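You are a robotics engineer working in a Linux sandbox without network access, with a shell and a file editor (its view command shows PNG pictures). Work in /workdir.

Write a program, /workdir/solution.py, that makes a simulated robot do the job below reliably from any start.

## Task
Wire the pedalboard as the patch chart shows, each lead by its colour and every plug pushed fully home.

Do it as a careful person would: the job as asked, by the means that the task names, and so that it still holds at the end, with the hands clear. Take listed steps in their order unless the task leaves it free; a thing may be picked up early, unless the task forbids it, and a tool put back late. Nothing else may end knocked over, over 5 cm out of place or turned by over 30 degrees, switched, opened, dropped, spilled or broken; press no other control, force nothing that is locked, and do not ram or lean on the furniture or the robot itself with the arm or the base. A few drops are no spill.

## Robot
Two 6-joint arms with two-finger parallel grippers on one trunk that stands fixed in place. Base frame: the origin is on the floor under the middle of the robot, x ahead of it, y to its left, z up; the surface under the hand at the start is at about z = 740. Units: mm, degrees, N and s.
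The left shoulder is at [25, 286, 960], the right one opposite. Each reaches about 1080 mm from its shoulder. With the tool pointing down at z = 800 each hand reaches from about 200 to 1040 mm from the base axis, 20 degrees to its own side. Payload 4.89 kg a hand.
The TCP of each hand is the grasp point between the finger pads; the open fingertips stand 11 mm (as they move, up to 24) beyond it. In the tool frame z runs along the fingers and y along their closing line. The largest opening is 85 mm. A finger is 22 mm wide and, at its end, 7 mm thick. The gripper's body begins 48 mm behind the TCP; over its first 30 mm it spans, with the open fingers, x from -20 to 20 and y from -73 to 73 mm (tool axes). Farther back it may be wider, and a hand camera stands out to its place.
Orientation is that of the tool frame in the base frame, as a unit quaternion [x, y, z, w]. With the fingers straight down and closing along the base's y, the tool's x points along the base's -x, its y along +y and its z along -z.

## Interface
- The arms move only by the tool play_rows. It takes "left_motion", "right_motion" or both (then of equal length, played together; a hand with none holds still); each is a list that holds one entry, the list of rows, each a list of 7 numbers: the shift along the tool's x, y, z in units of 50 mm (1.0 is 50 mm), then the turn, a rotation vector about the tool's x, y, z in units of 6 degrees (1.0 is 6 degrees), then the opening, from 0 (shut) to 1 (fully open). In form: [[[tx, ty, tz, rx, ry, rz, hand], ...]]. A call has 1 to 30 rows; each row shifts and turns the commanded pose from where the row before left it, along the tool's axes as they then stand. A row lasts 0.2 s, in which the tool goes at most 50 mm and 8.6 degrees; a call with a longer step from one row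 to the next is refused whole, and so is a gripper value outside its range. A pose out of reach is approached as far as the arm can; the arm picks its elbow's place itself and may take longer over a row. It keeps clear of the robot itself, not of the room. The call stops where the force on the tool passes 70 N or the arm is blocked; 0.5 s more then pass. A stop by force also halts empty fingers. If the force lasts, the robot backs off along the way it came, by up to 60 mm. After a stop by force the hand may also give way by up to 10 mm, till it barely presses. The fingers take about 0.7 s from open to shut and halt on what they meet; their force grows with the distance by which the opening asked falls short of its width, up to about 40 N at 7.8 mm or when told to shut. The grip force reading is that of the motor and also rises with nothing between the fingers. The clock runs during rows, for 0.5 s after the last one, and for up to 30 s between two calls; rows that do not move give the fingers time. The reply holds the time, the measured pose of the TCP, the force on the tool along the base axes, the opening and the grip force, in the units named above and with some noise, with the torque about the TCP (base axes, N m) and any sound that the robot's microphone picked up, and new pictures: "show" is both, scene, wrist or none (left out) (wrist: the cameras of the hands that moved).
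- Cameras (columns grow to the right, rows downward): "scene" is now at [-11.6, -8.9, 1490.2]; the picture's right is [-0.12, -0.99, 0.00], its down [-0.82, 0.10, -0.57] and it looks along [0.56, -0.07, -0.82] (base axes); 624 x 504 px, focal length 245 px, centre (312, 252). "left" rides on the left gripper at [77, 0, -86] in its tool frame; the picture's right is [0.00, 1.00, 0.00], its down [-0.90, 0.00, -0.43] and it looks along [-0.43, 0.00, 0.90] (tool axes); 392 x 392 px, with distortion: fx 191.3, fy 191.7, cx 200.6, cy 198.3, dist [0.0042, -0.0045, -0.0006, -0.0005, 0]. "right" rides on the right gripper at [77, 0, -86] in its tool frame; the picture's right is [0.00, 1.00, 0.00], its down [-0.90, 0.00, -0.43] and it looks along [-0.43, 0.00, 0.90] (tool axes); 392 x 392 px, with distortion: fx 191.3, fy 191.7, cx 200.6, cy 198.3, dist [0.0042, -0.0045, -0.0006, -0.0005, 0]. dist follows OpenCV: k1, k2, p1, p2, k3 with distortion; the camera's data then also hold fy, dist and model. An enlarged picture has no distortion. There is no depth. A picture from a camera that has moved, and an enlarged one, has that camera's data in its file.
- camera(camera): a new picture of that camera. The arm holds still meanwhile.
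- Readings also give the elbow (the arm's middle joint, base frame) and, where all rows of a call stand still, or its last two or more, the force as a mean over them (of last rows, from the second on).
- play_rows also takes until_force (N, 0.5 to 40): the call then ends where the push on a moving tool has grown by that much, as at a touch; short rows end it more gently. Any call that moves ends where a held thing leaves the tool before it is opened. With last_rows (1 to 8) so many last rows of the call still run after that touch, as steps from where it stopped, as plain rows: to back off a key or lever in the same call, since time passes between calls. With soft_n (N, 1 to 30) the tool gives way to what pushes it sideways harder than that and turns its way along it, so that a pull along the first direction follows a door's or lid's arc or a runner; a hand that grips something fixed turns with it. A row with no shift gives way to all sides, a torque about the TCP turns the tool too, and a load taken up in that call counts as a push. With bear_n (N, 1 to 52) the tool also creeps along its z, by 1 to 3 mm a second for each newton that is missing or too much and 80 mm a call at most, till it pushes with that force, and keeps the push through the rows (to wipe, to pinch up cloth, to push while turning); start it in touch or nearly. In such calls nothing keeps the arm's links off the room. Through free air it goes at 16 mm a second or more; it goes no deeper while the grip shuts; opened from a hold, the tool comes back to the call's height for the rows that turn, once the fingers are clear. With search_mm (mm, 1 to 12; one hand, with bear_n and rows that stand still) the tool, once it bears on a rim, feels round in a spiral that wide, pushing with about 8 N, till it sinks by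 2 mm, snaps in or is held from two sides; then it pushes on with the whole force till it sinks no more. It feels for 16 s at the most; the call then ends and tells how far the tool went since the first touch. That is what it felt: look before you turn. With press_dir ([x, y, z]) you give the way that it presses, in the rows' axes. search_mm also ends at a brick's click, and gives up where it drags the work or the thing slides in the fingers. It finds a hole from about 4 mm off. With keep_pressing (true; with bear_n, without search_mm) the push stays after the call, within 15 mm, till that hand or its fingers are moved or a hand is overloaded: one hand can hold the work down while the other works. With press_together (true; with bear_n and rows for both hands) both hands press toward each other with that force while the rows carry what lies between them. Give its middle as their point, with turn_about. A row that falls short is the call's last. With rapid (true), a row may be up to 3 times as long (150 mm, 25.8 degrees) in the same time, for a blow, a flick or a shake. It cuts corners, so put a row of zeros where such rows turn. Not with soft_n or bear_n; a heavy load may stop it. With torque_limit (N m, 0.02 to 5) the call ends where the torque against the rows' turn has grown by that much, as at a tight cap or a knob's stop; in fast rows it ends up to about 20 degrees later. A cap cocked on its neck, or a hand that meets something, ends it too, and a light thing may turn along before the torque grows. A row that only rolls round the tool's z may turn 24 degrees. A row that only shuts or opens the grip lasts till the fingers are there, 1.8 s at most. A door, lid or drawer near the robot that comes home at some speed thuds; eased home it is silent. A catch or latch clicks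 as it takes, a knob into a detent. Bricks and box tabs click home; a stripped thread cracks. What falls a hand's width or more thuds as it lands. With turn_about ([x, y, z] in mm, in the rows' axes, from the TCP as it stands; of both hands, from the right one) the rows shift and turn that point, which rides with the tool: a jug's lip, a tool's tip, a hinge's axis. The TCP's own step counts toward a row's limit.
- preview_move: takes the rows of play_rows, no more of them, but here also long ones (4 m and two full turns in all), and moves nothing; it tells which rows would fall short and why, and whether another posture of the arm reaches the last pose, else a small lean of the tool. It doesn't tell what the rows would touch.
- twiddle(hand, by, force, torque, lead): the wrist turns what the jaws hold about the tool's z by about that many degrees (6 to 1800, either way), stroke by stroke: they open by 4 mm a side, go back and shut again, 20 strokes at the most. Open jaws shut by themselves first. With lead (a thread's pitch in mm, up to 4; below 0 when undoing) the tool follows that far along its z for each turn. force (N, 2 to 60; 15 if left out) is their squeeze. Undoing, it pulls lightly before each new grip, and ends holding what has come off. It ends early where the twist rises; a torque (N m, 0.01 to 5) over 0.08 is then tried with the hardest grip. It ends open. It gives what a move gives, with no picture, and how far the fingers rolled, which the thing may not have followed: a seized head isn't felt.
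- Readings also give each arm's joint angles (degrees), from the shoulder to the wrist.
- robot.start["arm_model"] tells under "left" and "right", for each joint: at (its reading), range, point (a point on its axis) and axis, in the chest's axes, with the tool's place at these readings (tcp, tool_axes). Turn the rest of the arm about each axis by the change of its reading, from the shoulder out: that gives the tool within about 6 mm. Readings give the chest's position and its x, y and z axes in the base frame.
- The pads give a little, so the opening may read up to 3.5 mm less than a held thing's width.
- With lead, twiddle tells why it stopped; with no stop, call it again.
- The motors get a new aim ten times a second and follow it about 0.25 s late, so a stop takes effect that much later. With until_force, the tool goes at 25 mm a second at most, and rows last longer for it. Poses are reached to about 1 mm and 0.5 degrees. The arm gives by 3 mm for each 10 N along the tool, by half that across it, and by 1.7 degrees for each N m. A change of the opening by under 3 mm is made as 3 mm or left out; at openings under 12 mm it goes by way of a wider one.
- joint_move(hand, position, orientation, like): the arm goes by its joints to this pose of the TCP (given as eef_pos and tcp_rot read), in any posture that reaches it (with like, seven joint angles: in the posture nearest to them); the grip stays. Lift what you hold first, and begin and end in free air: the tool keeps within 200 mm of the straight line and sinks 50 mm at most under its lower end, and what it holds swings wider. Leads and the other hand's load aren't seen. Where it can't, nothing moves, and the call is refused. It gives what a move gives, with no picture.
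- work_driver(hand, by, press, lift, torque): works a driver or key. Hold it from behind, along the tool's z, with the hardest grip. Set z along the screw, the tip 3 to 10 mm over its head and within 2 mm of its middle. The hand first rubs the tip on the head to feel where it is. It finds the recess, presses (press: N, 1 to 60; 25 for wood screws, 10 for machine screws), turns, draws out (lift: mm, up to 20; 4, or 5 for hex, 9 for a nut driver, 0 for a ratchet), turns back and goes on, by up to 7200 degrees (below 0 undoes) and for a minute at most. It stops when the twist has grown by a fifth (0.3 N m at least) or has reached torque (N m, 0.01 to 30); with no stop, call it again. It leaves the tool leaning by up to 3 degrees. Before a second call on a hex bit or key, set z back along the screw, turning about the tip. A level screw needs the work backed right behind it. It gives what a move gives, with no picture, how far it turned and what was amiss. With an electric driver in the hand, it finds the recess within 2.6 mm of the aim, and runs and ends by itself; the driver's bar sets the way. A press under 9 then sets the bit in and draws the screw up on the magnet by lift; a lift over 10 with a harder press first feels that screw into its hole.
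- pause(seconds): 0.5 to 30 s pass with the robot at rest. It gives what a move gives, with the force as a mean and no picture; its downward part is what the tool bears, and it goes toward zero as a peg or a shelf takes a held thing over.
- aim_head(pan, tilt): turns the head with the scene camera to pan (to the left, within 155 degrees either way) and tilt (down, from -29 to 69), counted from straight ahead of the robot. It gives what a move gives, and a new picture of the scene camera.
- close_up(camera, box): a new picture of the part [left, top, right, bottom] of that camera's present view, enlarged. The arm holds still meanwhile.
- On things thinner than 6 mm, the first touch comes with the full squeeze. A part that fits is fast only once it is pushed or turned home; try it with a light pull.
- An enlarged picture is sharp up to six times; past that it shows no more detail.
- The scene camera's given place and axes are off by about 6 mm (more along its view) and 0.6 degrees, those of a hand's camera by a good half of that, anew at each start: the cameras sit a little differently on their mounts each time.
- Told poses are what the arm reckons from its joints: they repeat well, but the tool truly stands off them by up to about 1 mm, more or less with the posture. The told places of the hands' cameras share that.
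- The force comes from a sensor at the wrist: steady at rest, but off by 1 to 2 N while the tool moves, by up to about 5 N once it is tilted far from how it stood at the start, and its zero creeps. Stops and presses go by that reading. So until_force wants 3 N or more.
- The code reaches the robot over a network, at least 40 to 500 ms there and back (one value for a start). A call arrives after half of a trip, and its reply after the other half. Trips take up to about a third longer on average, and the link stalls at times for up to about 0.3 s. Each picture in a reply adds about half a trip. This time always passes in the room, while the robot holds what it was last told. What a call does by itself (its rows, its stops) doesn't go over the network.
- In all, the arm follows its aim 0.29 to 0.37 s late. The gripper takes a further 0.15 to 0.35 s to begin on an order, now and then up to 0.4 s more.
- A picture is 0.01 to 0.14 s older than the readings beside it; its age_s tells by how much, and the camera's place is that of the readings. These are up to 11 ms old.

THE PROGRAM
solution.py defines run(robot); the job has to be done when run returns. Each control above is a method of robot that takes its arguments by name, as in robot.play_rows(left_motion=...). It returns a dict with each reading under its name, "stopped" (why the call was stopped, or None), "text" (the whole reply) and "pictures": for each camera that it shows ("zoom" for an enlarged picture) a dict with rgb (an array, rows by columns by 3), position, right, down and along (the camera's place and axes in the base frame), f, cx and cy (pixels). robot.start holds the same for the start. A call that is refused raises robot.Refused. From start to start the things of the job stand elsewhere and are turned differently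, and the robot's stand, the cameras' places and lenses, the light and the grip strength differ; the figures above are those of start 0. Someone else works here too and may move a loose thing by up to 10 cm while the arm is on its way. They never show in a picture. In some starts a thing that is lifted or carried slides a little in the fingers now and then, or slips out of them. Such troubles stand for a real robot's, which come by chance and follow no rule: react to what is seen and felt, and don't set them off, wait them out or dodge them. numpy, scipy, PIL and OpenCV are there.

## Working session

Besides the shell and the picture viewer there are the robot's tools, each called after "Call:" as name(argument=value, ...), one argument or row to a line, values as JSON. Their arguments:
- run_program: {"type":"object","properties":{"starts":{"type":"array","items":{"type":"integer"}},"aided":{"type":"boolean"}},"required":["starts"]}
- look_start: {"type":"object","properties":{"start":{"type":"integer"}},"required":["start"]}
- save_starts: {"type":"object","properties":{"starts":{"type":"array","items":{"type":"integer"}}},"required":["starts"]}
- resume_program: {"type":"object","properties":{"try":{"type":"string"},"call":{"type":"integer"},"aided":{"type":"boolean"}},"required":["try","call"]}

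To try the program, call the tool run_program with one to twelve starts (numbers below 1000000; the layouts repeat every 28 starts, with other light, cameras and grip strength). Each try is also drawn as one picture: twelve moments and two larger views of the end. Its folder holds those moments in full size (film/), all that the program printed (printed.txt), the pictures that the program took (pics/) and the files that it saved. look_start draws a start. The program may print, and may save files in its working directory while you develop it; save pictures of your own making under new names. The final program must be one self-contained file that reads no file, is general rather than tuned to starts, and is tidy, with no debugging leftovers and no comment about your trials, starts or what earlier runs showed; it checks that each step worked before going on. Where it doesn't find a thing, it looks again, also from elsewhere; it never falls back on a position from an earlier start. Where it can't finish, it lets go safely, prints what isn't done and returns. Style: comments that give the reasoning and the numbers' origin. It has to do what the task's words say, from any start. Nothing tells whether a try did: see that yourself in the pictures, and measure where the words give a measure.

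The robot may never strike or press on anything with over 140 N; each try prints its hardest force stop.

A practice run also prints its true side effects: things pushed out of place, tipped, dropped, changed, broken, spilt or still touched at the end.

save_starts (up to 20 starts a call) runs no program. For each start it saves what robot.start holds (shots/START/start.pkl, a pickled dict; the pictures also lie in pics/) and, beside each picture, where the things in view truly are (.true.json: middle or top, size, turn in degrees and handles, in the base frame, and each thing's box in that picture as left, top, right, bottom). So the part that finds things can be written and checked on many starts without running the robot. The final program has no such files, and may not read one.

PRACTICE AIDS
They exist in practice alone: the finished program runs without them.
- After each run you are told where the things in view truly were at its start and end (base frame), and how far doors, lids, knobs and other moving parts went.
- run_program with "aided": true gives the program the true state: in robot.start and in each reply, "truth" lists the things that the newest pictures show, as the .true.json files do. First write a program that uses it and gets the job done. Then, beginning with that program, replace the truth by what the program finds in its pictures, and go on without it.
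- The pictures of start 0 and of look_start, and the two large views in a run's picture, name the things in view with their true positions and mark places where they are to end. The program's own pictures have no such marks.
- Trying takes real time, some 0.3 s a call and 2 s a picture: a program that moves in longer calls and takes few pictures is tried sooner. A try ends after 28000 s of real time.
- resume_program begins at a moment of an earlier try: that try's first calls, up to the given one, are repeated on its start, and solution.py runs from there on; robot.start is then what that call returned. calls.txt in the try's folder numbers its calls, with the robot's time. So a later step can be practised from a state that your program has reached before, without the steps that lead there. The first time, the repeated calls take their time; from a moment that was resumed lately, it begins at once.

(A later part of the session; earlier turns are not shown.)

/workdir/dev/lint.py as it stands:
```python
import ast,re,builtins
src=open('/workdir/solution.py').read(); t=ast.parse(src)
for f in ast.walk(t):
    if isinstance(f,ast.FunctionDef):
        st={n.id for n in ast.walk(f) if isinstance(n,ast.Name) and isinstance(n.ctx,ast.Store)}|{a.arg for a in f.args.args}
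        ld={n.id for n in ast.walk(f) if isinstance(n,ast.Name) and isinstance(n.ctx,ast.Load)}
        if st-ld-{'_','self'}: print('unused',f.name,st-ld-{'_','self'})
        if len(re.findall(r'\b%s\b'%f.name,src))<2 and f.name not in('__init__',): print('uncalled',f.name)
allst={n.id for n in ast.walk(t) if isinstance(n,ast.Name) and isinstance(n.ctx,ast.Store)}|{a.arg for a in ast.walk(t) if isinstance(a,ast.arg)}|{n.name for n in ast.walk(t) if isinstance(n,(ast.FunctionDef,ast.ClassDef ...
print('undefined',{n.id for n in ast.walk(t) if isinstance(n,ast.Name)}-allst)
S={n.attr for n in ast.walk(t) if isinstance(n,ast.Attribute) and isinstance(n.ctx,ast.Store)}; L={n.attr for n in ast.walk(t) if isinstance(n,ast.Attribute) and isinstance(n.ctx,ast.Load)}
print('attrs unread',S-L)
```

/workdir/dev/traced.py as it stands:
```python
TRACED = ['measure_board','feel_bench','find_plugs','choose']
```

Call:
run_program(
  starts=[308,311,314,317,320,323,326,329,332,335],
  aided=true,
)

```text
start 308: the program ran to its end; ended at 1070 s after 399 calls; force stops 0; side effects: none; picture: runs/031_start308/film.png
truly, at the start (base frame, mm): red patch lead middle [476.0, -45.0, 745.0]; red patch plug middle [574.0, 25.0, 747.0], turned -61.0 degrees; red patch plug middle [594.0, -15.0, 747.0], turned -66.0 degrees; yellow patch lead middle [712.0, -229.0, 745.0]; yellow patch plug middle [718.0, -108.0, 747.0], turned -12.0 degrees; yellow patch plug middle [764.0, -120.0, 747.0], turned -16.0 degrees; blue patch lead middle [475.0, -1.0, 743.0]; blue patch plug middle [508.0, 116.0, 747.0], turned -27.0 degrees; blue patch plug middle [551.0, 94.0, 747.0], turned -27.0 degrees; white patch lead middle [756.0, -285.0, 744.0]; white patch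 plug middle [830.0, -191.0, 747.0], turned -51.0 degrees; white patch plug middle [864.0, -226.0, 747.0], turned -50.0 degrees; orange patch lead middle [589.0, -105.0, 743.0]; orange patch plug middle [669.0, -14.0, 747.0], turned -53.0 degrees; orange patch plug middle [698.0, -53.0, 747.0], turned -53.0 degrees; pedalboard middle [788.0, 84.0, 780.0], turned -46.0 degrees
truly, at the end (base frame, mm): red patch lead middle [656.0, -30.0, 761.0]; red patch plug middle [655.0, 114.0, 784.0], turned -46.0 degrees; red patch plug middle [786.0, -23.0, 784.0], turned -46.0 degrees; yellow patch lead middle [742.0, -78.0, 782.0]; yellow patch plug middle [813.0, -50.0, 784.0], turned -47.0 degrees; yellow patch plug middle [852.0, -91.0, 784.0], turned -47.0 degrees; blue patch lead middle [741.0, -85.0, 774.0]; blue patch plug middle [878.0, -119.0, 784.0], turned -47.0 degrees; blue patch plug middle [721.0, 46.0, 784.0], turned -46.0 degrees; white patch lead middle [598.0, 30.0, 774.0]; white patch plug middle [747.0, 18.0, 784.0], turned 134.0 degrees; white patch plug middle [589.0, 183.0, 784.0], turned 134.0 degrees; orange patch lead middle [566.0, 41.0, 763.0]; orange patch plug middle [616.0, 156.0, 784.0], turned -46.0 degrees; orange patch plug middle [681.0, 87.0, 784.0], turned -46.0 degrees; pedalboard middle [788.0, 84.0, 780.0], turned -46.0 degrees
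Setback: stopped before the jack.
Setback: the fingers stand 0.0 mm apart, so they have no plug.
Setback: the fingers stand 0.0 mm apart, so they have no plug.
Setback: the fingers stand 0.0 mm apart, so they have no plug.
Setback: the fingers missed the lead.
Setback: the fingers missed the lead.
Setback: the fingers missed the lead.
All leads are plugged as the chart shows, and seen fully home.

start 311: the program ran to its end; ended at 1095 s after 335 calls; force stops 0; side effects: none; picture: runs/031_start311/film.png
truly, at the start (base frame, mm): red patch lead middle [538.0, -102.0, 743.0]; red patch plug middle [631.0, -23.0, 747.0], turned -61.0 degrees; red patch plug middle [654.0, -65.0, 747.0], turned -61.0 degrees; yellow patch lead middle [758.0, -263.0, 743.0]; yellow patch plug middle [791.0, -146.0, 747.0], turned -27.0 degrees; yellow patch plug middle [834.0, -168.0, 747.0], turned -27.0 degrees; blue patch lead middle [519.0, -17.0, 743.0]; blue patch plug middle [600.0, 74.0, 747.0], turned -53.0 degrees; blue patch plug middle [629.0, 36.0, 747.0], turned -53.0 degrees; white patch lead middle [807.0, -381.0, 743.0]; white patch plug middle [829.0, -261.0, 747.0], turned -22.0 degrees; white patch plug middle [873.0, -279.0, 747.0], turned -22.0 degrees; orange patch lead middle [621.0, -170.0, 743.0]; orange patch plug middle [702.0, -79.0, 747.0], turned -53.0 degrees; orange patch plug middle [731.0, -118.0, 747.0], turned -53.0 degrees; power valve middle [970.0, -458.0, 790.0], turned -60.0 degrees
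truly, at the end (base frame, mm): red patch lead middle [717.0, -114.0, 763.0]; red patch plug middle [729.0, 26.0, 784.0], turned -46.0 degrees; red patch plug middle [861.0, -110.0, 784.0], turned -46.0 degrees; yellow patch lead middle [805.0, -183.0, 781.0]; yellow patch plug middle [888.0, -137.0, 784.0], turned -46.0 degrees; yellow patch plug middle [927.0, -178.0, 784.0], turned -46.0 degrees; blue patch lead middle [798.0, -185.0, 783.0]; blue patch plug middle [954.0, -205.0, 784.0], turned -46.0 degrees; blue patch plug middle [795.0, -42.0, 784.0], turned -46.0 degrees; white patch lead middle [692.0, -67.0, 779.0]; white patch plug middle [822.0, -69.0, 784.0], turned -45.0 degrees; white patch plug middle [663.0, 94.0, 784.0], turned -46.0 degrees; orange patch lead middle [643.0, -51.0, 762.0]; orange patch plug middle [689.0, 67.0, 784.0], turned -46.0 degrees; orange patch plug middle [755.0, -1.0, 784.0], turned -46.0 degrees; pedalboard middle [862.0, -3.0, 780.0], turned -46.0 degrees
Setback: the fingers stand 0.0 mm apart, so they have no plug.
Setback: the fingers stand 0.0 mm apart, so they have no plug.
All leads are plugged as the chart shows, and seen fully home.

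start 314: the program ran to its end; ended at 2883 s after 690 calls; force stops 0; side effects: none; picture: runs/031_start314/film.png
truly, at the start (base frame, mm): red patch lead middle [544.0, -99.0, 744.0]; red patch plug middle [606.0, -1.0, 747.0], turned -46.0 degrees; red patch plug middle [647.0, -25.0, 747.0], turned -44.0 degrees; yellow patch lead middle [689.0, -217.0, 744.0]; yellow patch plug middle [769.0, -124.0, 747.0], turned -50.0 degrees; yellow patch plug middle [797.0, -165.0, 747.0], turned -52.0 degrees; blue patch lead middle [512.0, -48.0, 744.0]; blue patch plug middle [558.0, 71.0, 747.0], turned -32.0 degrees; blue patch plug middle [589.0, 36.0, 747.0], turned -29.0 degrees; white patch lead middle [788.0, -306.0, 743.0]; white patch plug middle [839.0, -196.0, 747.0], turned -36.0 degrees; white patch plug middle [878.0, -224.0, 747.0], turned -36.0 degrees; orange patch lead middle [645.0, -191.0, 744.0]; orange patch plug middle [676.0, -74.0, 747.0], turned -27.0 degrees; orange patch plug middle [720.0, -96.0, 747.0], turned -27.0 degrees; pedalboard middle [814.0, 51.0, 780.0], turned -43.0 degrees
truly, at the end (base frame, mm): red patch lead middle [668.0, -60.0, 764.0]; red patch plug middle [680.0, 74.0, 784.0], turned -43.0 degrees; red patch plug middle [819.0, -55.0, 784.0], turned -43.0 degrees; yellow patch lead middle [787.0, -185.0, 764.0]; yellow patch plug middle [847.0, -81.0, 784.0], turned -43.0 degrees; yellow patch plug middle [888.0, -120.0, 784.0], turned -43.0 degrees; blue patch lead middle [629.0, -37.0, 766.0]; blue patch plug middle [749.0, 9.0, 784.0], turned -43.0 degrees; blue patch plug middle [600.0, 85.0, 756.0], turned -7.0 degrees; white patch lead middle [639.0, -1.0, 771.0]; white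 patch plug middle [777.0, -16.0, 784.0], turned -43.0 degrees; white patch plug middle [610.0, 139.0, 784.0], turned -43.0 degrees; orange patch lead middle [627.0, -15.0, 764.0]; orange patch plug middle [638.0, 113.0, 784.0], turned -44.0 degrees; orange patch plug middle [707.0, 48.0, 784.0], turned -43.0 degrees; pedalboard middle [814.0, 51.0, 780.0], turned -43.0 degrees
Setback: the fingers stand 0.0 mm apart, so they have no plug.
Setback: stopped beside the plug.
Setback: the fingers stand 0.0 mm apart, so they have no plug.
Setback: the fingers stand 0.0 mm apart, so they have no plug.
Setback: neither the plug nor its cable can be reached.
Setback: it is no longer where it was.
Setback: neither the plug nor its cable can be reached.
Setback: it is no longer where it was.
Setback: neither the plug nor its cable can be reached.
Setback: it is no longer where it was.
Setback: neither the plug nor its cable can be reached.
Setback: neither the plug nor its cable can be reached.
Setback: it is no longer where it was.
Setback: it is no longer where it was.
Setback: neither the plug nor its cable can be reached.
Setback: neither the plug nor its cable can be reached.
Setback: neither the plug nor its cable can be reached.
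Setback: it is no longer where it was.
Setback: neither the plug nor its cable can be reached.
Setback: it is no longer where it was.
Setback: neither the plug nor its cable can be reached.
Setback: neither the plug nor its cable can be reached.
Setback: it is no longer where it was.
Setback: neither the plug nor its cable can be reached.
Setback: neither the plug nor its cable can be reached.
Setback: neither the plug nor its cable can be reached.
Setback: neither the plug nor its cable can be reached.
Setback: neither the plug nor its cable can be reached.
Setback: neither the plug nor its cable can be reached.
Setback: neither the plug nor its cable can be reached.
Setback: neither the plug nor its cable can be reached.
Setback: neither the plug nor its cable can be reached.
Setback: neither the plug nor its cable can be reached.
Setback: neither the plug nor its cable can be reached.
Not done: too many setbacks. Plugs left out: blue.

start 317: the program ran to its end; ended at 1496 s after 493 calls; force stops 0; side effects: none; picture: runs/031_start317/film.png
truly, at the start (base frame, mm): red patch lead middle [509.0, -100.0, 743.0]; red patch plug middle [555.0, 12.0, 747.0], turned -33.0 degrees; red patch plug middle [595.0, -14.0, 747.0], turned -33.0 degrees; yellow patch lead middle [634.0, -220.0, 744.0]; yellow patch plug middle [709.0, -123.0, 747.0], turned -46.0 degrees; yellow patch plug middle [739.0, -160.0, 747.0], turned -52.0 degrees; blue patch lead middle [406.0, -29.0, 743.0]; blue patch plug middle [481.0, 65.0, 747.0], turned -50.0 degrees; blue patch plug middle [512.0, 29.0, 747.0], turned -50.0 degrees; white patch lead middle [664.0, -301.0, 743.0]; white patch plug middle [752.0, -217.0, 747.0], turned -57.0 degrees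; white patch plug middle [778.0, -257.0, 747.0], turned -57.0 degrees; orange patch lead middle [597.0, -188.0, 744.0]; orange patch plug middle [630.0, -74.0, 747.0], turned -26.0 degrees; orange patch plug middle [656.0, -84.0, 747.0], turned -22.0 degrees; power valve middle [864.0, -423.0, 790.0], turned -60.0 degrees
truly, at the end (base frame, mm): red patch lead middle [601.0, -66.0, 768.0]; red patch plug middle [602.0, 78.0, 784.0], turned -42.0 degrees; red patch plug middle [743.0, -49.0, 784.0], turned -42.0 degrees; yellow patch lead middle [693.0, -108.0, 772.0]; yellow patch plug middle [771.0, -74.0, 784.0], turned -42.0 degrees; yellow patch plug middle [813.0, -113.0, 784.0], turned -43.0 degrees; blue patch lead middle [696.0, -123.0, 806.0]; blue patch plug middle [842.0, -138.0, 784.0], turned -42.0 degrees; blue patch plug middle [673.0, 15.0, 784.0], turned -42.0 degrees; white patch lead middle [568.0, 13.0, 792.0]; white patch plug middle [701.0, -11.0, 784.0], turned -42.0 degrees; white patch plug middle [532.0, 142.0, 784.0], turned -42.0 degrees; orange patch lead middle [592.0, -7.0, 780.0]; orange patch plug middle [560.0, 116.0, 784.0], turned -41.0 degrees; orange patch plug middle [630.0, 53.0, 784.0], turned 136.0 degrees; pedalboard middle [737.0, 58.0, 780.0], turned -42.0 degrees
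Setback: the fingers missed the lead.
Setback: the fingers stand 0.0 mm apart, so they have no plug.
Setback: the fingers missed the lead.
Setback: stopped beside the plug.
Setback: the fingers stand 0.0 mm apart, so they have no plug.
Setback: the fingers stand 0.0 mm apart, so they have no plug.
Setback: stopped before the jack.
Setback: the plug sits too aslant in the fingers.
All leads are plugged as the chart shows, and seen fully home.

start 320: the program ran to its end; ended at 899 s after 309 calls; force stops 0; side effects: none; picture: runs/031_start320/film.png
truly, at the start (base frame, mm): red patch lead middle [550.0, 10.0, 743.0]; red patch plug middle [635.0, 96.0, 747.0], turned -56.0 degrees; red patch plug middle [662.0, 56.0, 747.0], turned -56.0 degrees; yellow patch lead middle [719.0, -190.0, 745.0]; yellow patch plug middle [741.0, -71.0, 747.0], turned -21.0 degrees; yellow patch plug middle [783.0, -87.0, 747.0], turned -25.0 degrees; blue patch lead middle [532.0, 158.0, 743.0]; blue patch plug middle [577.0, 271.0, 747.0], turned -33.0 degrees; blue patch plug middle [617.0, 244.0, 747.0], turned -33.0 degrees; white patch lead middle [763.0, -204.0, 748.0]; white patch plug middle [876.0, -165.0, 747.0], turned 113.0 degrees; white patch plug middle [875.0, -224.0, 748.0], turned 73.0 degrees; orange patch lead middle [617.0, -73.0, 743.0]; orange patch plug middle [688.0, 25.0, 747.0], turned -47.0 degrees; orange patch plug middle [721.0, -10.0, 747.0], turned -47.0 degrees; patch chart middle [961.0, 253.0, 963.0], turned -45.0 degrees
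truly, at the end (base frame, mm): red patch lead middle [706.0, -18.0, 763.0]; red patch plug middle [723.0, 124.0, 784.0], turned -48.0 degrees; red patch plug middle [850.0, -17.0, 784.0], turned -48.0 degrees; yellow patch lead middle [800.0, -57.0, 783.0]; yellow patch plug middle [875.0, -45.0, 784.0], turned -49.0 degrees; yellow patch plug middle [913.0, -87.0, 784.0], turned -49.0 degrees; blue patch lead middle [843.0, -78.0, 794.0]; blue patch plug middle [786.0, 53.0, 784.0], turned -48.0 degrees; blue patch plug middle [939.0, -116.0, 784.0], turned 132.0 degrees; white patch lead middle [706.0, 52.0, 778.0]; white patch plug middle [812.0, 25.0, 784.0], turned 132.0 degrees; white patch plug middle [659.0, 194.0, 784.0], turned 133.0 degrees; orange patch lead middle [633.0, 51.0, 762.0]; orange patch plug middle [684.0, 166.0, 784.0], turned -48.0 degrees; orange patch plug middle [748.0, 96.0, 784.0], turned -48.0 degrees; pedalboard middle [855.0, 90.0, 780.0], turned -48.0 degrees
Setback: stopped before the jack.
All leads are plugged as the chart shows, and seen fully home.

start 323: the program ran to its end; ended at 961 s after 358 calls; force stops 0; side effects: none; picture: runs/031_start323/film.png
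truly, at the start (base frame, mm): red patch lead middle [579.0, -105.0, 743.0]; red patch plug middle [608.0, 13.0, 747.0], turned -25.0 degrees; red patch plug middle [651.0, -8.0, 747.0], turned -25.0 degrees; yellow patch lead middle [704.0, -194.0, 743.0]; yellow patch plug middle [779.0, -97.0, 747.0], turned -49.0 degrees; yellow patch plug middle [810.0, -134.0, 747.0], turned -49.0 degrees; blue patch lead middle [447.0, -8.0, 743.0]; blue patch plug middle [528.0, 83.0, 747.0], turned -53.0 degrees; blue patch plug middle [557.0, 44.0, 747.0], turned -53.0 degrees; white patch lead middle [963.0, -273.0, 743.0]; white patch plug middle [995.0, -156.0, 747.0], turned -26.0 degrees; white patch plug middle [1038.0, -177.0, 747.0], turned -26.0 degrees; orange patch lead middle [648.0, -138.0, 743.0]; orange patch plug middle [709.0, -33.0, 747.0], turned -42.0 degrees; orange patch plug middle [745.0, -65.0, 747.0], turned -42.0 degrees; patch chart middle [961.0, 183.0, 963.0], turned -45.0 degrees
truly, at the end (base frame, mm): red patch lead middle [667.0, -52.0, 761.0]; red patch plug middle [676.0, 91.0, 784.0], turned -46.0 degrees; red patch plug middle [809.0, -45.0, 784.0], turned -46.0 degrees; yellow patch lead middle [771.0, -174.0, 763.0]; yellow patch plug middle [835.0, -73.0, 784.0], turned -46.0 degrees; yellow patch plug middle [875.0, -113.0, 784.0], turned -46.0 degrees; blue patch lead middle [760.0, -119.0, 778.0]; blue patch plug middle [901.0, -141.0, 784.0], turned -46.0 degrees; blue patch plug middle [742.0, 23.0, 784.0], turned -46.0 degrees; white patch lead middle [626.0, 13.0, 780.0]; white patch plug middle [769.0, -4.0, 784.0], turned -46.0 degrees; white patch plug middle [610.0, 159.0, 784.0], turned -46.0 degrees; orange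 patch lead middle [586.0, 18.0, 763.0]; orange patch plug middle [637.0, 132.0, 784.0], turned -46.0 degrees; orange patch plug middle [703.0, 64.0, 784.0], turned -46.0 degrees; pedalboard middle [809.0, 61.0, 780.0], turned -46.0 degrees
Setback: the fingers stand 0.0 mm apart, so they have no plug.
Setback: the fingers stand 0.0 mm apart, so they have no plug.
Setback: the fingers stand 0.0 mm apart, so they have no plug.
Setback: the fingers stand 0.0 mm apart, so they have no plug.
All leads are plugged as the chart shows, and seen fully home.

start 326: the program ran to its end; ended at 2542 s after 671 calls; force stops 1, the hardest at 70 N; side effects: none; picture: runs/031_start326/film.png
truly, at the start (base frame, mm): red patch lead middle [571.0, 27.0, 743.0]; red patch plug middle [635.0, 131.0, 747.0], turned -43.0 degrees; red patch plug middle [670.0, 99.0, 747.0], turned -43.0 degrees; yellow patch lead middle [716.0, -86.0, 744.0]; yellow patch plug middle [806.0, -4.0, 747.0], turned -60.0 degrees; yellow patch plug middle [830.0, -47.0, 747.0], turned -61.0 degrees; blue patch lead middle [480.0, 133.0, 743.0]; blue patch plug middle [565.0, 219.0, 747.0], turned -56.0 degrees; blue patch plug middle [592.0, 180.0, 747.0], turned -56.0 degrees; white patch lead middle [897.0, -234.0, 743.0]; white patch plug middle [923.0, -115.0, 747.0], turned -24.0 degrees; white patch plug middle [966.0, -134.0, 747.0], turned -24.0 degrees; orange patch lead middle [653.0, -76.0, 744.0]; orange patch plug middle [701.0, 37.0, 747.0], turned -34.0 degrees; orange patch plug middle [740.0, 6.0, 747.0], turned -33.0 degrees; pointer knob middle [918.0, -367.0, 748.0], turned -15.0 degrees
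truly, at the end (base frame, mm): red patch lead middle [723.0, 57.0, 763.0]; red patch plug middle [728.0, 190.0, 784.0], turned -45.0 degrees; red patch plug middle [863.0, 56.0, 784.0], turned -45.0 degrees; yellow patch lead middle [814.0, -5.0, 765.0]; yellow patch plug middle [890.0, 30.0, 784.0], turned -45.0 degrees; yellow patch plug middle [930.0, -10.0, 784.0], turned -46.0 degrees; blue patch lead middle [815.0, -19.0, 777.0]; blue patch plug middle [957.0, -37.0, 784.0], turned -45.0 degrees; blue patch plug middle [796.0, 123.0, 784.0], turned -44.0 degrees; white patch lead middle [729.0, 136.0, 783.0]; white patch plug middle [828.0, -15.0, 747.0], turned -179.0 degrees; white patch plug middle [661.0, 257.0, 784.0], turned -45.0 degrees; orange patch lead middle [713.0, 101.0, 769.0]; orange patch plug middle [688.0, 230.0, 784.0], turned -44.0 degrees; orange patch plug middle [755.0, 163.0, 784.0], turned -45.0 degrees; pedalboard middle [862.0, 163.0, 780.0], turned -45.0 degrees
Setback: the fingers stand 0.0 mm apart, so they have no plug.
Setback: the fingers stand 0.0 mm apart, so they have no plug.
Setback: the fingers stand 6.8 mm apart, so they have no plug.
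Setback: the fingers stand 0.0 mm apart, so they have no plug.
Setback: the fingers stand 0.0 mm apart, so they have no plug.
Setback: stopped beside the plug.
Setback: stopped before the jack.
Setback: a plug has come out of its jack.
Setback: the fingers stand 0.0 mm apart, so they have no plug.
Setback: the fingers stand 0.0 mm apart, so they have no plug.
Setback: it is no longer where it was.
Setback: it is no longer where it was.
Setback: it is no longer where it was.
Setback: it is no longer where it was.
Setback: it is no longer where it was.
Setback: it is no longer where it was.
Setback: it is no longer where it was.
Setback: it is no longer where it was.
Setback: it is no longer where it was.
Setback: no loose plug is to be seen.
Setback: it is no longer where it was.
Setback: it is no longer where it was.
Setback: it is no longer where it was.
Setback: it is no longer where it was.
Setback: no loose plug is to be seen.
Setback: it is no longer where it was.
Setback: it is no longer where it was.
Setback: it is no longer where it was.
Setback: it is no longer where it was.
Setback: it is no longer where it was.
Setback: it is no longer where it was.
Setback: it is no longer where it was.
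Setback: no loose plug is to be seen.
Not done: too many setbacks. Plugs left out: white.

start 329: the program ran to its end; ended at 908 s after 346 calls; force stops 0; side effects: none; picture: runs/031_start329/film.png
truly, at the start (base frame, mm): red patch lead middle [517.0, -137.0, 744.0]; red patch plug middle [568.0, -25.0, 747.0], turned -37.0 degrees; red patch plug middle [605.0, -55.0, 747.0], turned -36.0 degrees; yellow patch lead middle [682.0, -294.0, 745.0]; yellow patch plug middle [703.0, -174.0, 747.0], turned -23.0 degrees; yellow patch plug middle [747.0, -191.0, 747.0], turned -22.0 degrees; blue patch lead middle [429.0, -43.0, 743.0]; blue patch plug middle [497.0, 57.0, 747.0], turned -46.0 degrees; blue patch plug middle [531.0, 22.0, 747.0], turned -46.0 degrees; white patch lead middle [710.0, -301.0, 746.0]; white patch plug middle [803.0, -222.0, 747.0], turned -59.0 degrees; white patch plug middle [824.0, -262.0, 747.0], turned -62.0 degrees; orange patch lead middle [564.0, -175.0, 745.0]; orange patch plug middle [641.0, -84.0, 747.0], turned -48.0 degrees; orange patch plug middle [672.0, -116.0, 747.0], turned -53.0 degrees; pedalboard middle [789.0, 0.0, 780.0], turned -44.0 degrees
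truly, at the end (base frame, mm): red patch lead middle [655.0, -102.0, 767.0]; red patch plug middle [656.0, 27.0, 784.0], turned 136.0 degrees; red patch plug middle [791.0, -106.0, 784.0], turned 135.0 degrees; yellow patch lead middle [737.0, -179.0, 780.0]; yellow patch plug middle [818.0, -133.0, 784.0], turned -45.0 degrees; yellow patch plug middle [859.0, -172.0, 784.0], turned -45.0 degrees; blue patch lead middle [742.0, -176.0, 795.0]; blue patch plug middle [886.0, -199.0, 784.0], turned -44.0 degrees; blue patch plug middle [724.0, -40.0, 784.0], turned -44.0 degrees; white patch lead middle [628.0, -67.0, 786.0]; white patch plug middle [751.0, -66.0, 784.0], turned -44.0 degrees; white patch plug middle [588.0, 93.0, 784.0], turned -44.0 degrees; orange patch lead middle [591.0, -62.0, 762.0]; orange patch plug middle [615.0, 67.0, 784.0], turned -44.0 degrees; orange patch plug middle [683.0, 0.0, 784.0], turned -45.0 degrees; pedalboard middle [790.0, 1.0, 780.0], turned -44.0 degrees
Setback: the fingers stand 0.0 mm apart, so they have no plug.
Setback: stopped beside the plug.
Setback: the fingers missed the lead.
Setback: the fingers stand 0.0 mm apart, so they have no plug.
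All leads are plugged as the chart shows, and seen fully home.

start 332: the program ran to its end; ended at 1052 s after 341 calls; force stops 0; side effects: none; picture: runs/031_start332/film.png
truly, at the start (base frame, mm): red patch lead middle [497.0, -42.0, 743.0]; red patch plug middle [570.0, 56.0, 747.0], turned -48.0 degrees; red patch plug middle [602.0, 20.0, 747.0], turned -48.0 degrees; yellow patch lead middle [622.0, -190.0, 743.0]; yellow patch plug middle [703.0, -100.0, 747.0], turned -54.0 degrees; yellow patch plug middle [732.0, -139.0, 747.0], turned -54.0 degrees; blue patch lead middle [409.0, 80.0, 743.0]; blue patch plug middle [510.0, 148.0, 747.0], turned -68.0 degrees; blue patch plug middle [528.0, 103.0, 747.0], turned -68.0 degrees; white patch lead middle [758.0, -264.0, 743.0]; white patch plug middle [836.0, -171.0, 747.0], turned -51.0 degrees; white patch plug middle [866.0, -209.0, 747.0], turned -51.0 degrees; orange patch lead middle [597.0, -101.0, 743.0]; orange patch plug middle [674.0, -7.0, 747.0], turned -51.0 degrees; orange patch plug middle [704.0, -44.0, 747.0], turned -51.0 degrees; pedalboard middle [764.0, 85.0, 780.0], turned -46.0 degrees
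truly, at the end (base frame, mm): red patch lead middle [629.0, -28.0, 761.0]; red patch plug middle [635.0, 115.0, 784.0], turned -44.0 degrees; red patch plug middle [772.0, -17.0, 784.0], turned -44.0 degrees; yellow patch lead middle [726.0, -117.0, 760.0]; yellow patch plug middle [799.0, -44.0, 784.0], turned -44.0 degrees; yellow patch plug middle [840.0, -83.0, 784.0], turned -44.0 degrees; blue patch lead middle [722.0, -96.0, 776.0]; blue patch plug middle [867.0, -110.0, 784.0], turned -44.0 degrees; blue patch plug middle [704.0, 49.0, 784.0], turned -44.0 degrees; white patch lead middle [587.0, 36.0, 781.0]; white patch plug middle [731.0, 22.0, 784.0], turned -44.0 degrees; white patch plug middle [567.0, 181.0, 784.0], turned -44.0 degrees; orange patch lead middle [547.0, 39.0, 763.0]; orange patch plug middle [594.0, 154.0, 784.0], turned -44.0 degrees; orange patch plug middle [663.0, 88.0, 784.0], turned -44.0 degrees; pedalboard middle [769.0, 90.0, 780.0], turned -44.0 degrees
Setback: the fingers stand 0.0 mm apart, so they have no plug.
Setback: the plug sits too aslant in the fingers.
Setback: the fingers stand 0.0 mm apart, so they have no plug.
Setback: the fingers stand 0.0 mm apart, so they have no plug.
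All leads are plugged as the chart shows, and seen fully home.

start 335: the program ran to its end; ended at 815 s after 312 calls; force stops 0; side effects: none; picture: runs/031_start335/film.png
truly, at the start (base frame, mm): red patch lead middle [558.0, -46.0, 743.0]; red patch plug middle [603.0, 67.0, 747.0], turned -33.0 degrees; red patch plug middle [643.0, 41.0, 747.0], turned -33.0 degrees; yellow patch lead middle [714.0, -162.0, 743.0]; yellow patch plug middle [756.0, -48.0, 747.0], turned -32.0 degrees; yellow patch plug middle [797.0, -73.0, 747.0], turned -32.0 degrees; blue patch lead middle [450.0, 72.0, 743.0]; blue patch plug middle [537.0, 156.0, 747.0], turned -57.0 degrees; blue patch plug middle [563.0, 116.0, 747.0], turned -57.0 degrees; white patch lead middle [800.0, -256.0, 743.0]; white patch plug middle [860.0, -150.0, 747.0], turned -41.0 degrees; white patch plug middle [896.0, -181.0, 747.0], turned -41.0 degrees; orange patch lead middle [647.0, -102.0, 743.0]; orange patch plug middle [687.0, 13.0, 747.0], turned -31.0 degrees; orange patch plug middle [728.0, -12.0, 747.0], turned -31.0 degrees; power valve middle [935.0, -352.0, 790.0], turned -60.0 degrees
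truly, at the end (base frame, mm): red patch lead middle [672.0, -6.0, 762.0]; red patch plug middle [679.0, 137.0, 784.0], turned -45.0 degrees; red patch plug middle [814.0, 3.0, 784.0], turned -45.0 degrees; yellow patch lead middle [779.0, -125.0, 763.0]; yellow patch plug middle [842.0, -23.0, 784.0], turned -45.0 degrees; yellow patch plug middle [882.0, -63.0, 784.0], turned -45.0 degrees; blue patch lead middle [765.0, -73.0, 777.0]; blue patch plug middle [909.0, -90.0, 784.0], turned -45.0 degrees; blue patch plug middle [747.0, 70.0, 784.0], turned -44.0 degrees; white patch lead middle [631.0, 58.0, 781.0]; white patch plug middle [774.0, 43.0, 784.0], turned -45.0 degrees; white patch plug middle [612.0, 204.0, 784.0], turned -44.0 degrees; orange patch lead middle [591.0, 62.0, 764.0]; orange patch plug middle [639.0, 177.0, 784.0], turned -45.0 degrees; orange patch plug middle [706.0, 110.0, 784.0], turned -45.0 degrees; pedalboard middle [813.0, 110.0, 780.0], turned -45.0 degrees
Setback: the fingers stand 0.0 mm apart, so they have no plug.
Setback: the fingers stand 0.0 mm apart, so they have no plug.
Setback: the fingers stand 0.0 mm apart, so they have no plug.
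Setback: the fingers stand 0.0 mm apart, so they have no plug.
All leads are plugged as the chart shows, and seen fully home.
```

```bash
cd /workdir/dev && ls -la . parts old 2>/dev/null | head -100; cat build.sh; wc -l parts/* 
```

```text
.:
total 657128
drwxr-xr-x 4 agent agent      4096 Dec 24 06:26 .
drwxr-xr-x 7 agent agent      4096 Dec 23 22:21 ..
-rw-r--r-- 1 agent agent 339426262 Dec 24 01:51 H.pkl
-rw-r--r-- 1 agent agent   4620026 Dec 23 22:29 V.pkl
-rw-r--r-- 1 agent agent       254 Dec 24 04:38 b0.txt
-rw-r--r-- 1 agent agent       281 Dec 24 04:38 b1.txt
-rw-r--r-- 1 agent agent       254 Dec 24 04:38 b2.txt
-rwxr-xr-x 1 agent agent       338 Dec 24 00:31 build.sh
-rw-r--r-- 1 agent agent       316 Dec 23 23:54 cal_008_start12.pkl
-rw-r--r-- 1 agent agent       316 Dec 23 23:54 cal_008_start15.pkl
-rw-r--r-- 1 agent agent       316 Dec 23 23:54 cal_008_start16.pkl
-rw-r--r-- 1 agent agent       316 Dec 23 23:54 cal_008_start18.pkl
-rw-r--r-- 1 agent agent       316 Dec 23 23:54 cal_008_start22.pkl
-rw-r--r-- 1 agent agent       316 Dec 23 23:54 cal_008_start6.pkl
-rw-r--r-- 1 agent agent       316 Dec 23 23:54 cal_008_start8.pkl
-rw-r--r-- 1 agent agent       316 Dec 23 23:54 cal_008_start9.pkl
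-rw-r--r-- 1 agent agent      2217 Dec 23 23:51 collect.py
-rw-r--r-- 1 agent agent       927 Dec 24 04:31 collect2.py
-rw-r--r-- 1 agent agent      1703 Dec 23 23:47 cols.py
-rw-r--r-- 1 agent agent      1760 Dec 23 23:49 cols2.py
-rw-r--r-- 1 agent agent      3065 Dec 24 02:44 debug.py
-rw-r--r-- 1 agent agent      1182 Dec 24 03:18 e1.py
-rw-r--r-- 1 agent agent       335 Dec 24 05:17 e1.txt
-rw-r--r-- 1 agent agent      2967 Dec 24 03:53 e2.py
-rw-r--r-- 1 agent agent       546 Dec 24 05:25 e2.txt
-rw-r--r-- 1 agent agent      2676 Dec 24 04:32 e3.py
-rw-r--r-- 1 agent agent       139 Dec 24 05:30 e3.txt
-rw-r--r-- 1 agent agent       324 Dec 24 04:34 e4.py
-rw-r--r-- 1 agent agent       523 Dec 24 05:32 e4.txt
-rw-r--r-- 1 agent agent       598 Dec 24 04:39 e5.py
-rw-r--r-- 1 agent agent      2857 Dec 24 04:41 e6.py
-rw-r--r-- 1 agent agent      5941 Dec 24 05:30 ed1.py
-rw-r--r-- 1 agent agent      1314 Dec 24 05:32 ed2.py
-rw-r--r-- 1 agent agent       516 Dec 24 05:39 ed3.py
-rw-r--r-- 1 agent agent      5502 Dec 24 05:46 ed4.py
-rw-r--r-- 1 agent agent       450 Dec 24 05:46 ed5.py
-rw-r--r-- 1 agent agent       760 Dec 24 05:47 ed6.py
-rw-r--r-- 1 agent agent      1547 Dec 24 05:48 ed7.py
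-rw-r--r-- 1 agent agent      1734 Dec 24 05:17 exp.py
-rw-r--r-- 1 agent agent      1454 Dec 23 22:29 geo.py
-rw-r--r-- 1 agent agent      1156 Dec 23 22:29 geo2.py
-rw-r--r-- 1 agent agent      1277 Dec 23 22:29 geo3.py
-rw-r--r-- 1 agent agent      1133 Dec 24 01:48 hand.py
-rw-r--r-- 1 agent agent      1048 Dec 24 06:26 inject.txt
-rw-r--r-- 1 agent agent      2199 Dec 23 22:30 lib0.py
-rw-r--r-- 1 agent agent      1169 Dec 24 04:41 lint.py
-rw-r--r-- 1 agent agent       516 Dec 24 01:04 load.py
-rw-r--r-- 1 agent agent       622 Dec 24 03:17 odd.py
drwxr-xr-x 7 agent agent      4096 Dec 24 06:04 old
-rw-r--r-- 1 agent agent 132787181 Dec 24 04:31 open.pkl
-rw-r--r-- 1 agent agent   2859482 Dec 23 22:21 ov0.png
-rw-r--r-- 1 agent agent   3003741 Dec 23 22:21 ov1.png
-rw-r--r-- 1 agent agent      1275 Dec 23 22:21 overview.py
drwxr-xr-x 2 agent agent      4096 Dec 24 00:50 parts
-rw-r--r-- 1 agent agent 185448089 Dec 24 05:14 pin.pkl
-rw-r--r-- 1 agent agent      1913 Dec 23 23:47 reach.py
-rw-r--r-- 1 agent agent      1944 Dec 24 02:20 res.py
-rw-r--r-- 1 agent agent      1747 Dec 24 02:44 resume.py
lrwxrwxrwx 1 agent agent         7 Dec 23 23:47 runs -> ../runs
lrwxrwxrwx 1 agent agent         8 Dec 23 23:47 shots -> ../shots
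-rw-r--r-- 1 agent agent       348 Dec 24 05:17 snaps.py
-rw-r--r-- 1 agent agent       835 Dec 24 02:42 story.py
-rw-r--r-- 1 agent agent       170 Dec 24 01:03 sub.py
-rw-r--r-- 1 agent agent   1323622 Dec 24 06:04 t.png
-rw-r--r-- 1 agent agent       575 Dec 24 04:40 t.py
-rw-r--r-- 1 agent agent   3046769 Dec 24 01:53 t2.png
-rw-r--r-- 1 agent agent      2416 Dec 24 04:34 t_bal.py
-rw-r--r-- 1 agent agent      1287 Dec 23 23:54 t_board.py
-rw-r--r-- 1 agent agent      1664 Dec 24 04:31 t_cast.py
-rw-r--r-- 1 agent agent      1110 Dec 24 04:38 t_ch3.py
-rw-r--r-- 1 agent agent       314 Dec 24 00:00 t_chart.py
-rw-r--r-- 1 agent agent       356 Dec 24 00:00 t_chart2.py
-rw-r--r-- 1 agent agent      1080 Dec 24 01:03 t_clut.py
-rw-r--r-- 1 agent agent      3742 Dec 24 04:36 t_deg.py
-rw-r--r-- 1 agent agent       374 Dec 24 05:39 t_h.py
-rw-r--r-- 1 agent agent      1133 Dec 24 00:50 t_hand.py
-rw-r--r-- 1 agent agent       490 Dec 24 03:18 t_home.py
-rw-r--r-- 1 agent agent      1322 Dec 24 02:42 t_ins.py
-rw-r--r-- 1 agent agent       703 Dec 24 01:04 t_like.py
-rw-r--r-- 1 agent agent      1386 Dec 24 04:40 t_moved.py
-rw-r--r-- 1 agent agent      1139 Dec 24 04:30 t_name.py
-rw-r--r-- 1 agent agent       471 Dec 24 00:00 t_ortho.py
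-rw-r--r-- 1 agent agent      2445 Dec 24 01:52 t_p2.py
-rw-r--r-- 1 agent agent       870 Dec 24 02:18 t_p3.py
-rw-r--r-- 1 agent agent      1103 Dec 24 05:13 t_pin.py
-rw-r--r-- 1 agent agent      1182 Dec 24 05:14 t_pin2.py
-rw-r--r-- 1 agent agent       852 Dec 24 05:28 t_pin3.py
-rw-r--r-- 1 agent agent      1047 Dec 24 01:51 t_pitch.py
-rw-r--r-- 1 agent agent      1695 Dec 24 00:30 t_plugs.py
-rw-r--r-- 1 agent agent      1511 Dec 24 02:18 t_reg.py
-rw-r--r-- 1 agent agent       521 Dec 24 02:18 t_reg0.py
-rw-r--r-- 1 agent agent      1682 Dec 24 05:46 t_tow.py
-rw-r--r-- 1 agent agent       612 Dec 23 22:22 tile.py
-rw-r--r-- 1 agent agent        62 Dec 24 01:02 traced.py
-rw-r--r-- 1 agent agent       578 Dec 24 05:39 upics.py
-rw-r--r-- 1 agent agent      2733 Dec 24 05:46 uresume.py
-rw-r--r-- 1 agent agent      1786 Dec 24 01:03 view.py

#!/bin/bash
# build.sh [final]
cd /workdir/dev
if [ "$1" = final ]; then cat parts/*.py | grep -v '^ *note(' > ../solution.py
else (cat parts/*.py; echo; cat traced.py debug.py) > ../solution.py; fi
python -m pyflakes ../solution.py 2>/dev/null; python -c "import ast;ast.parse(open('/workdir/solution.py').read())"; wc -l ../solution.py
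   16 parts/00_head.py
  248 parts/10_arm.py
  190 parts/20_board.py
   68 parts/30_chart.py
  155 parts/40_leads.py
   68 parts/45_close.py
  101 parts/50_grasp.py
  740 parts/60_job.py
 1586 total
```

```bash
cd /workdir/dev && ./build.sh final && python lint.py; wc /workdir/solution.py; cat inject.txt
```

```text
1570 ../solution.py
undefined set()
attrs unread set()
 1570  9815 81542 /workdir/solution.py

# ---- practice only: let the held plug fall somewhere on its way
_play = Arm.play
_RNG = []
def _dropping(self, rows, **options):
    w = _W[0] if _W else None
    fr, names = _sys._getframe(1), []
    while fr: names.append(fr.f_code.co_name); fr = fr.f_back
    if not _RNG: _RNG.append(np.random.default_rng(int(abs(self.robot.start['pictures']['scene']['rgb'].sum())))); _RNG.append(0)
    rng = _RNG[0]
    if w and w.hold is not None and self.gap > 10 and _RNG[1] < 4 and self.tcp[2] < 900 and (
            'carry' in names and rng.random() < 0.22 or 'line_up' in names and rng.random() < 0.04):
        k = int(rng.integers(min(2, len(rows)), len(rows) + 1)); _RNG[1] += 1
        _play(self, rows[:k], **options)
        _play(self, [[0, 0, 0, 0, 0, 0, 0.35]]); _play(self, [[0, 0, 0, 0, 0, 0, 0.35]] * 3); _play(self, [[0, 0, 0, 0, 0, 0, 0.]])
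        note('PRINT INJECTED drop at', w.board.local(self.tcp), 'gap', self.gap)
        self.reply['stopped'] = 'dropped'
        return
    _play(self, rows, **options)
Arm.play = _dropping
```

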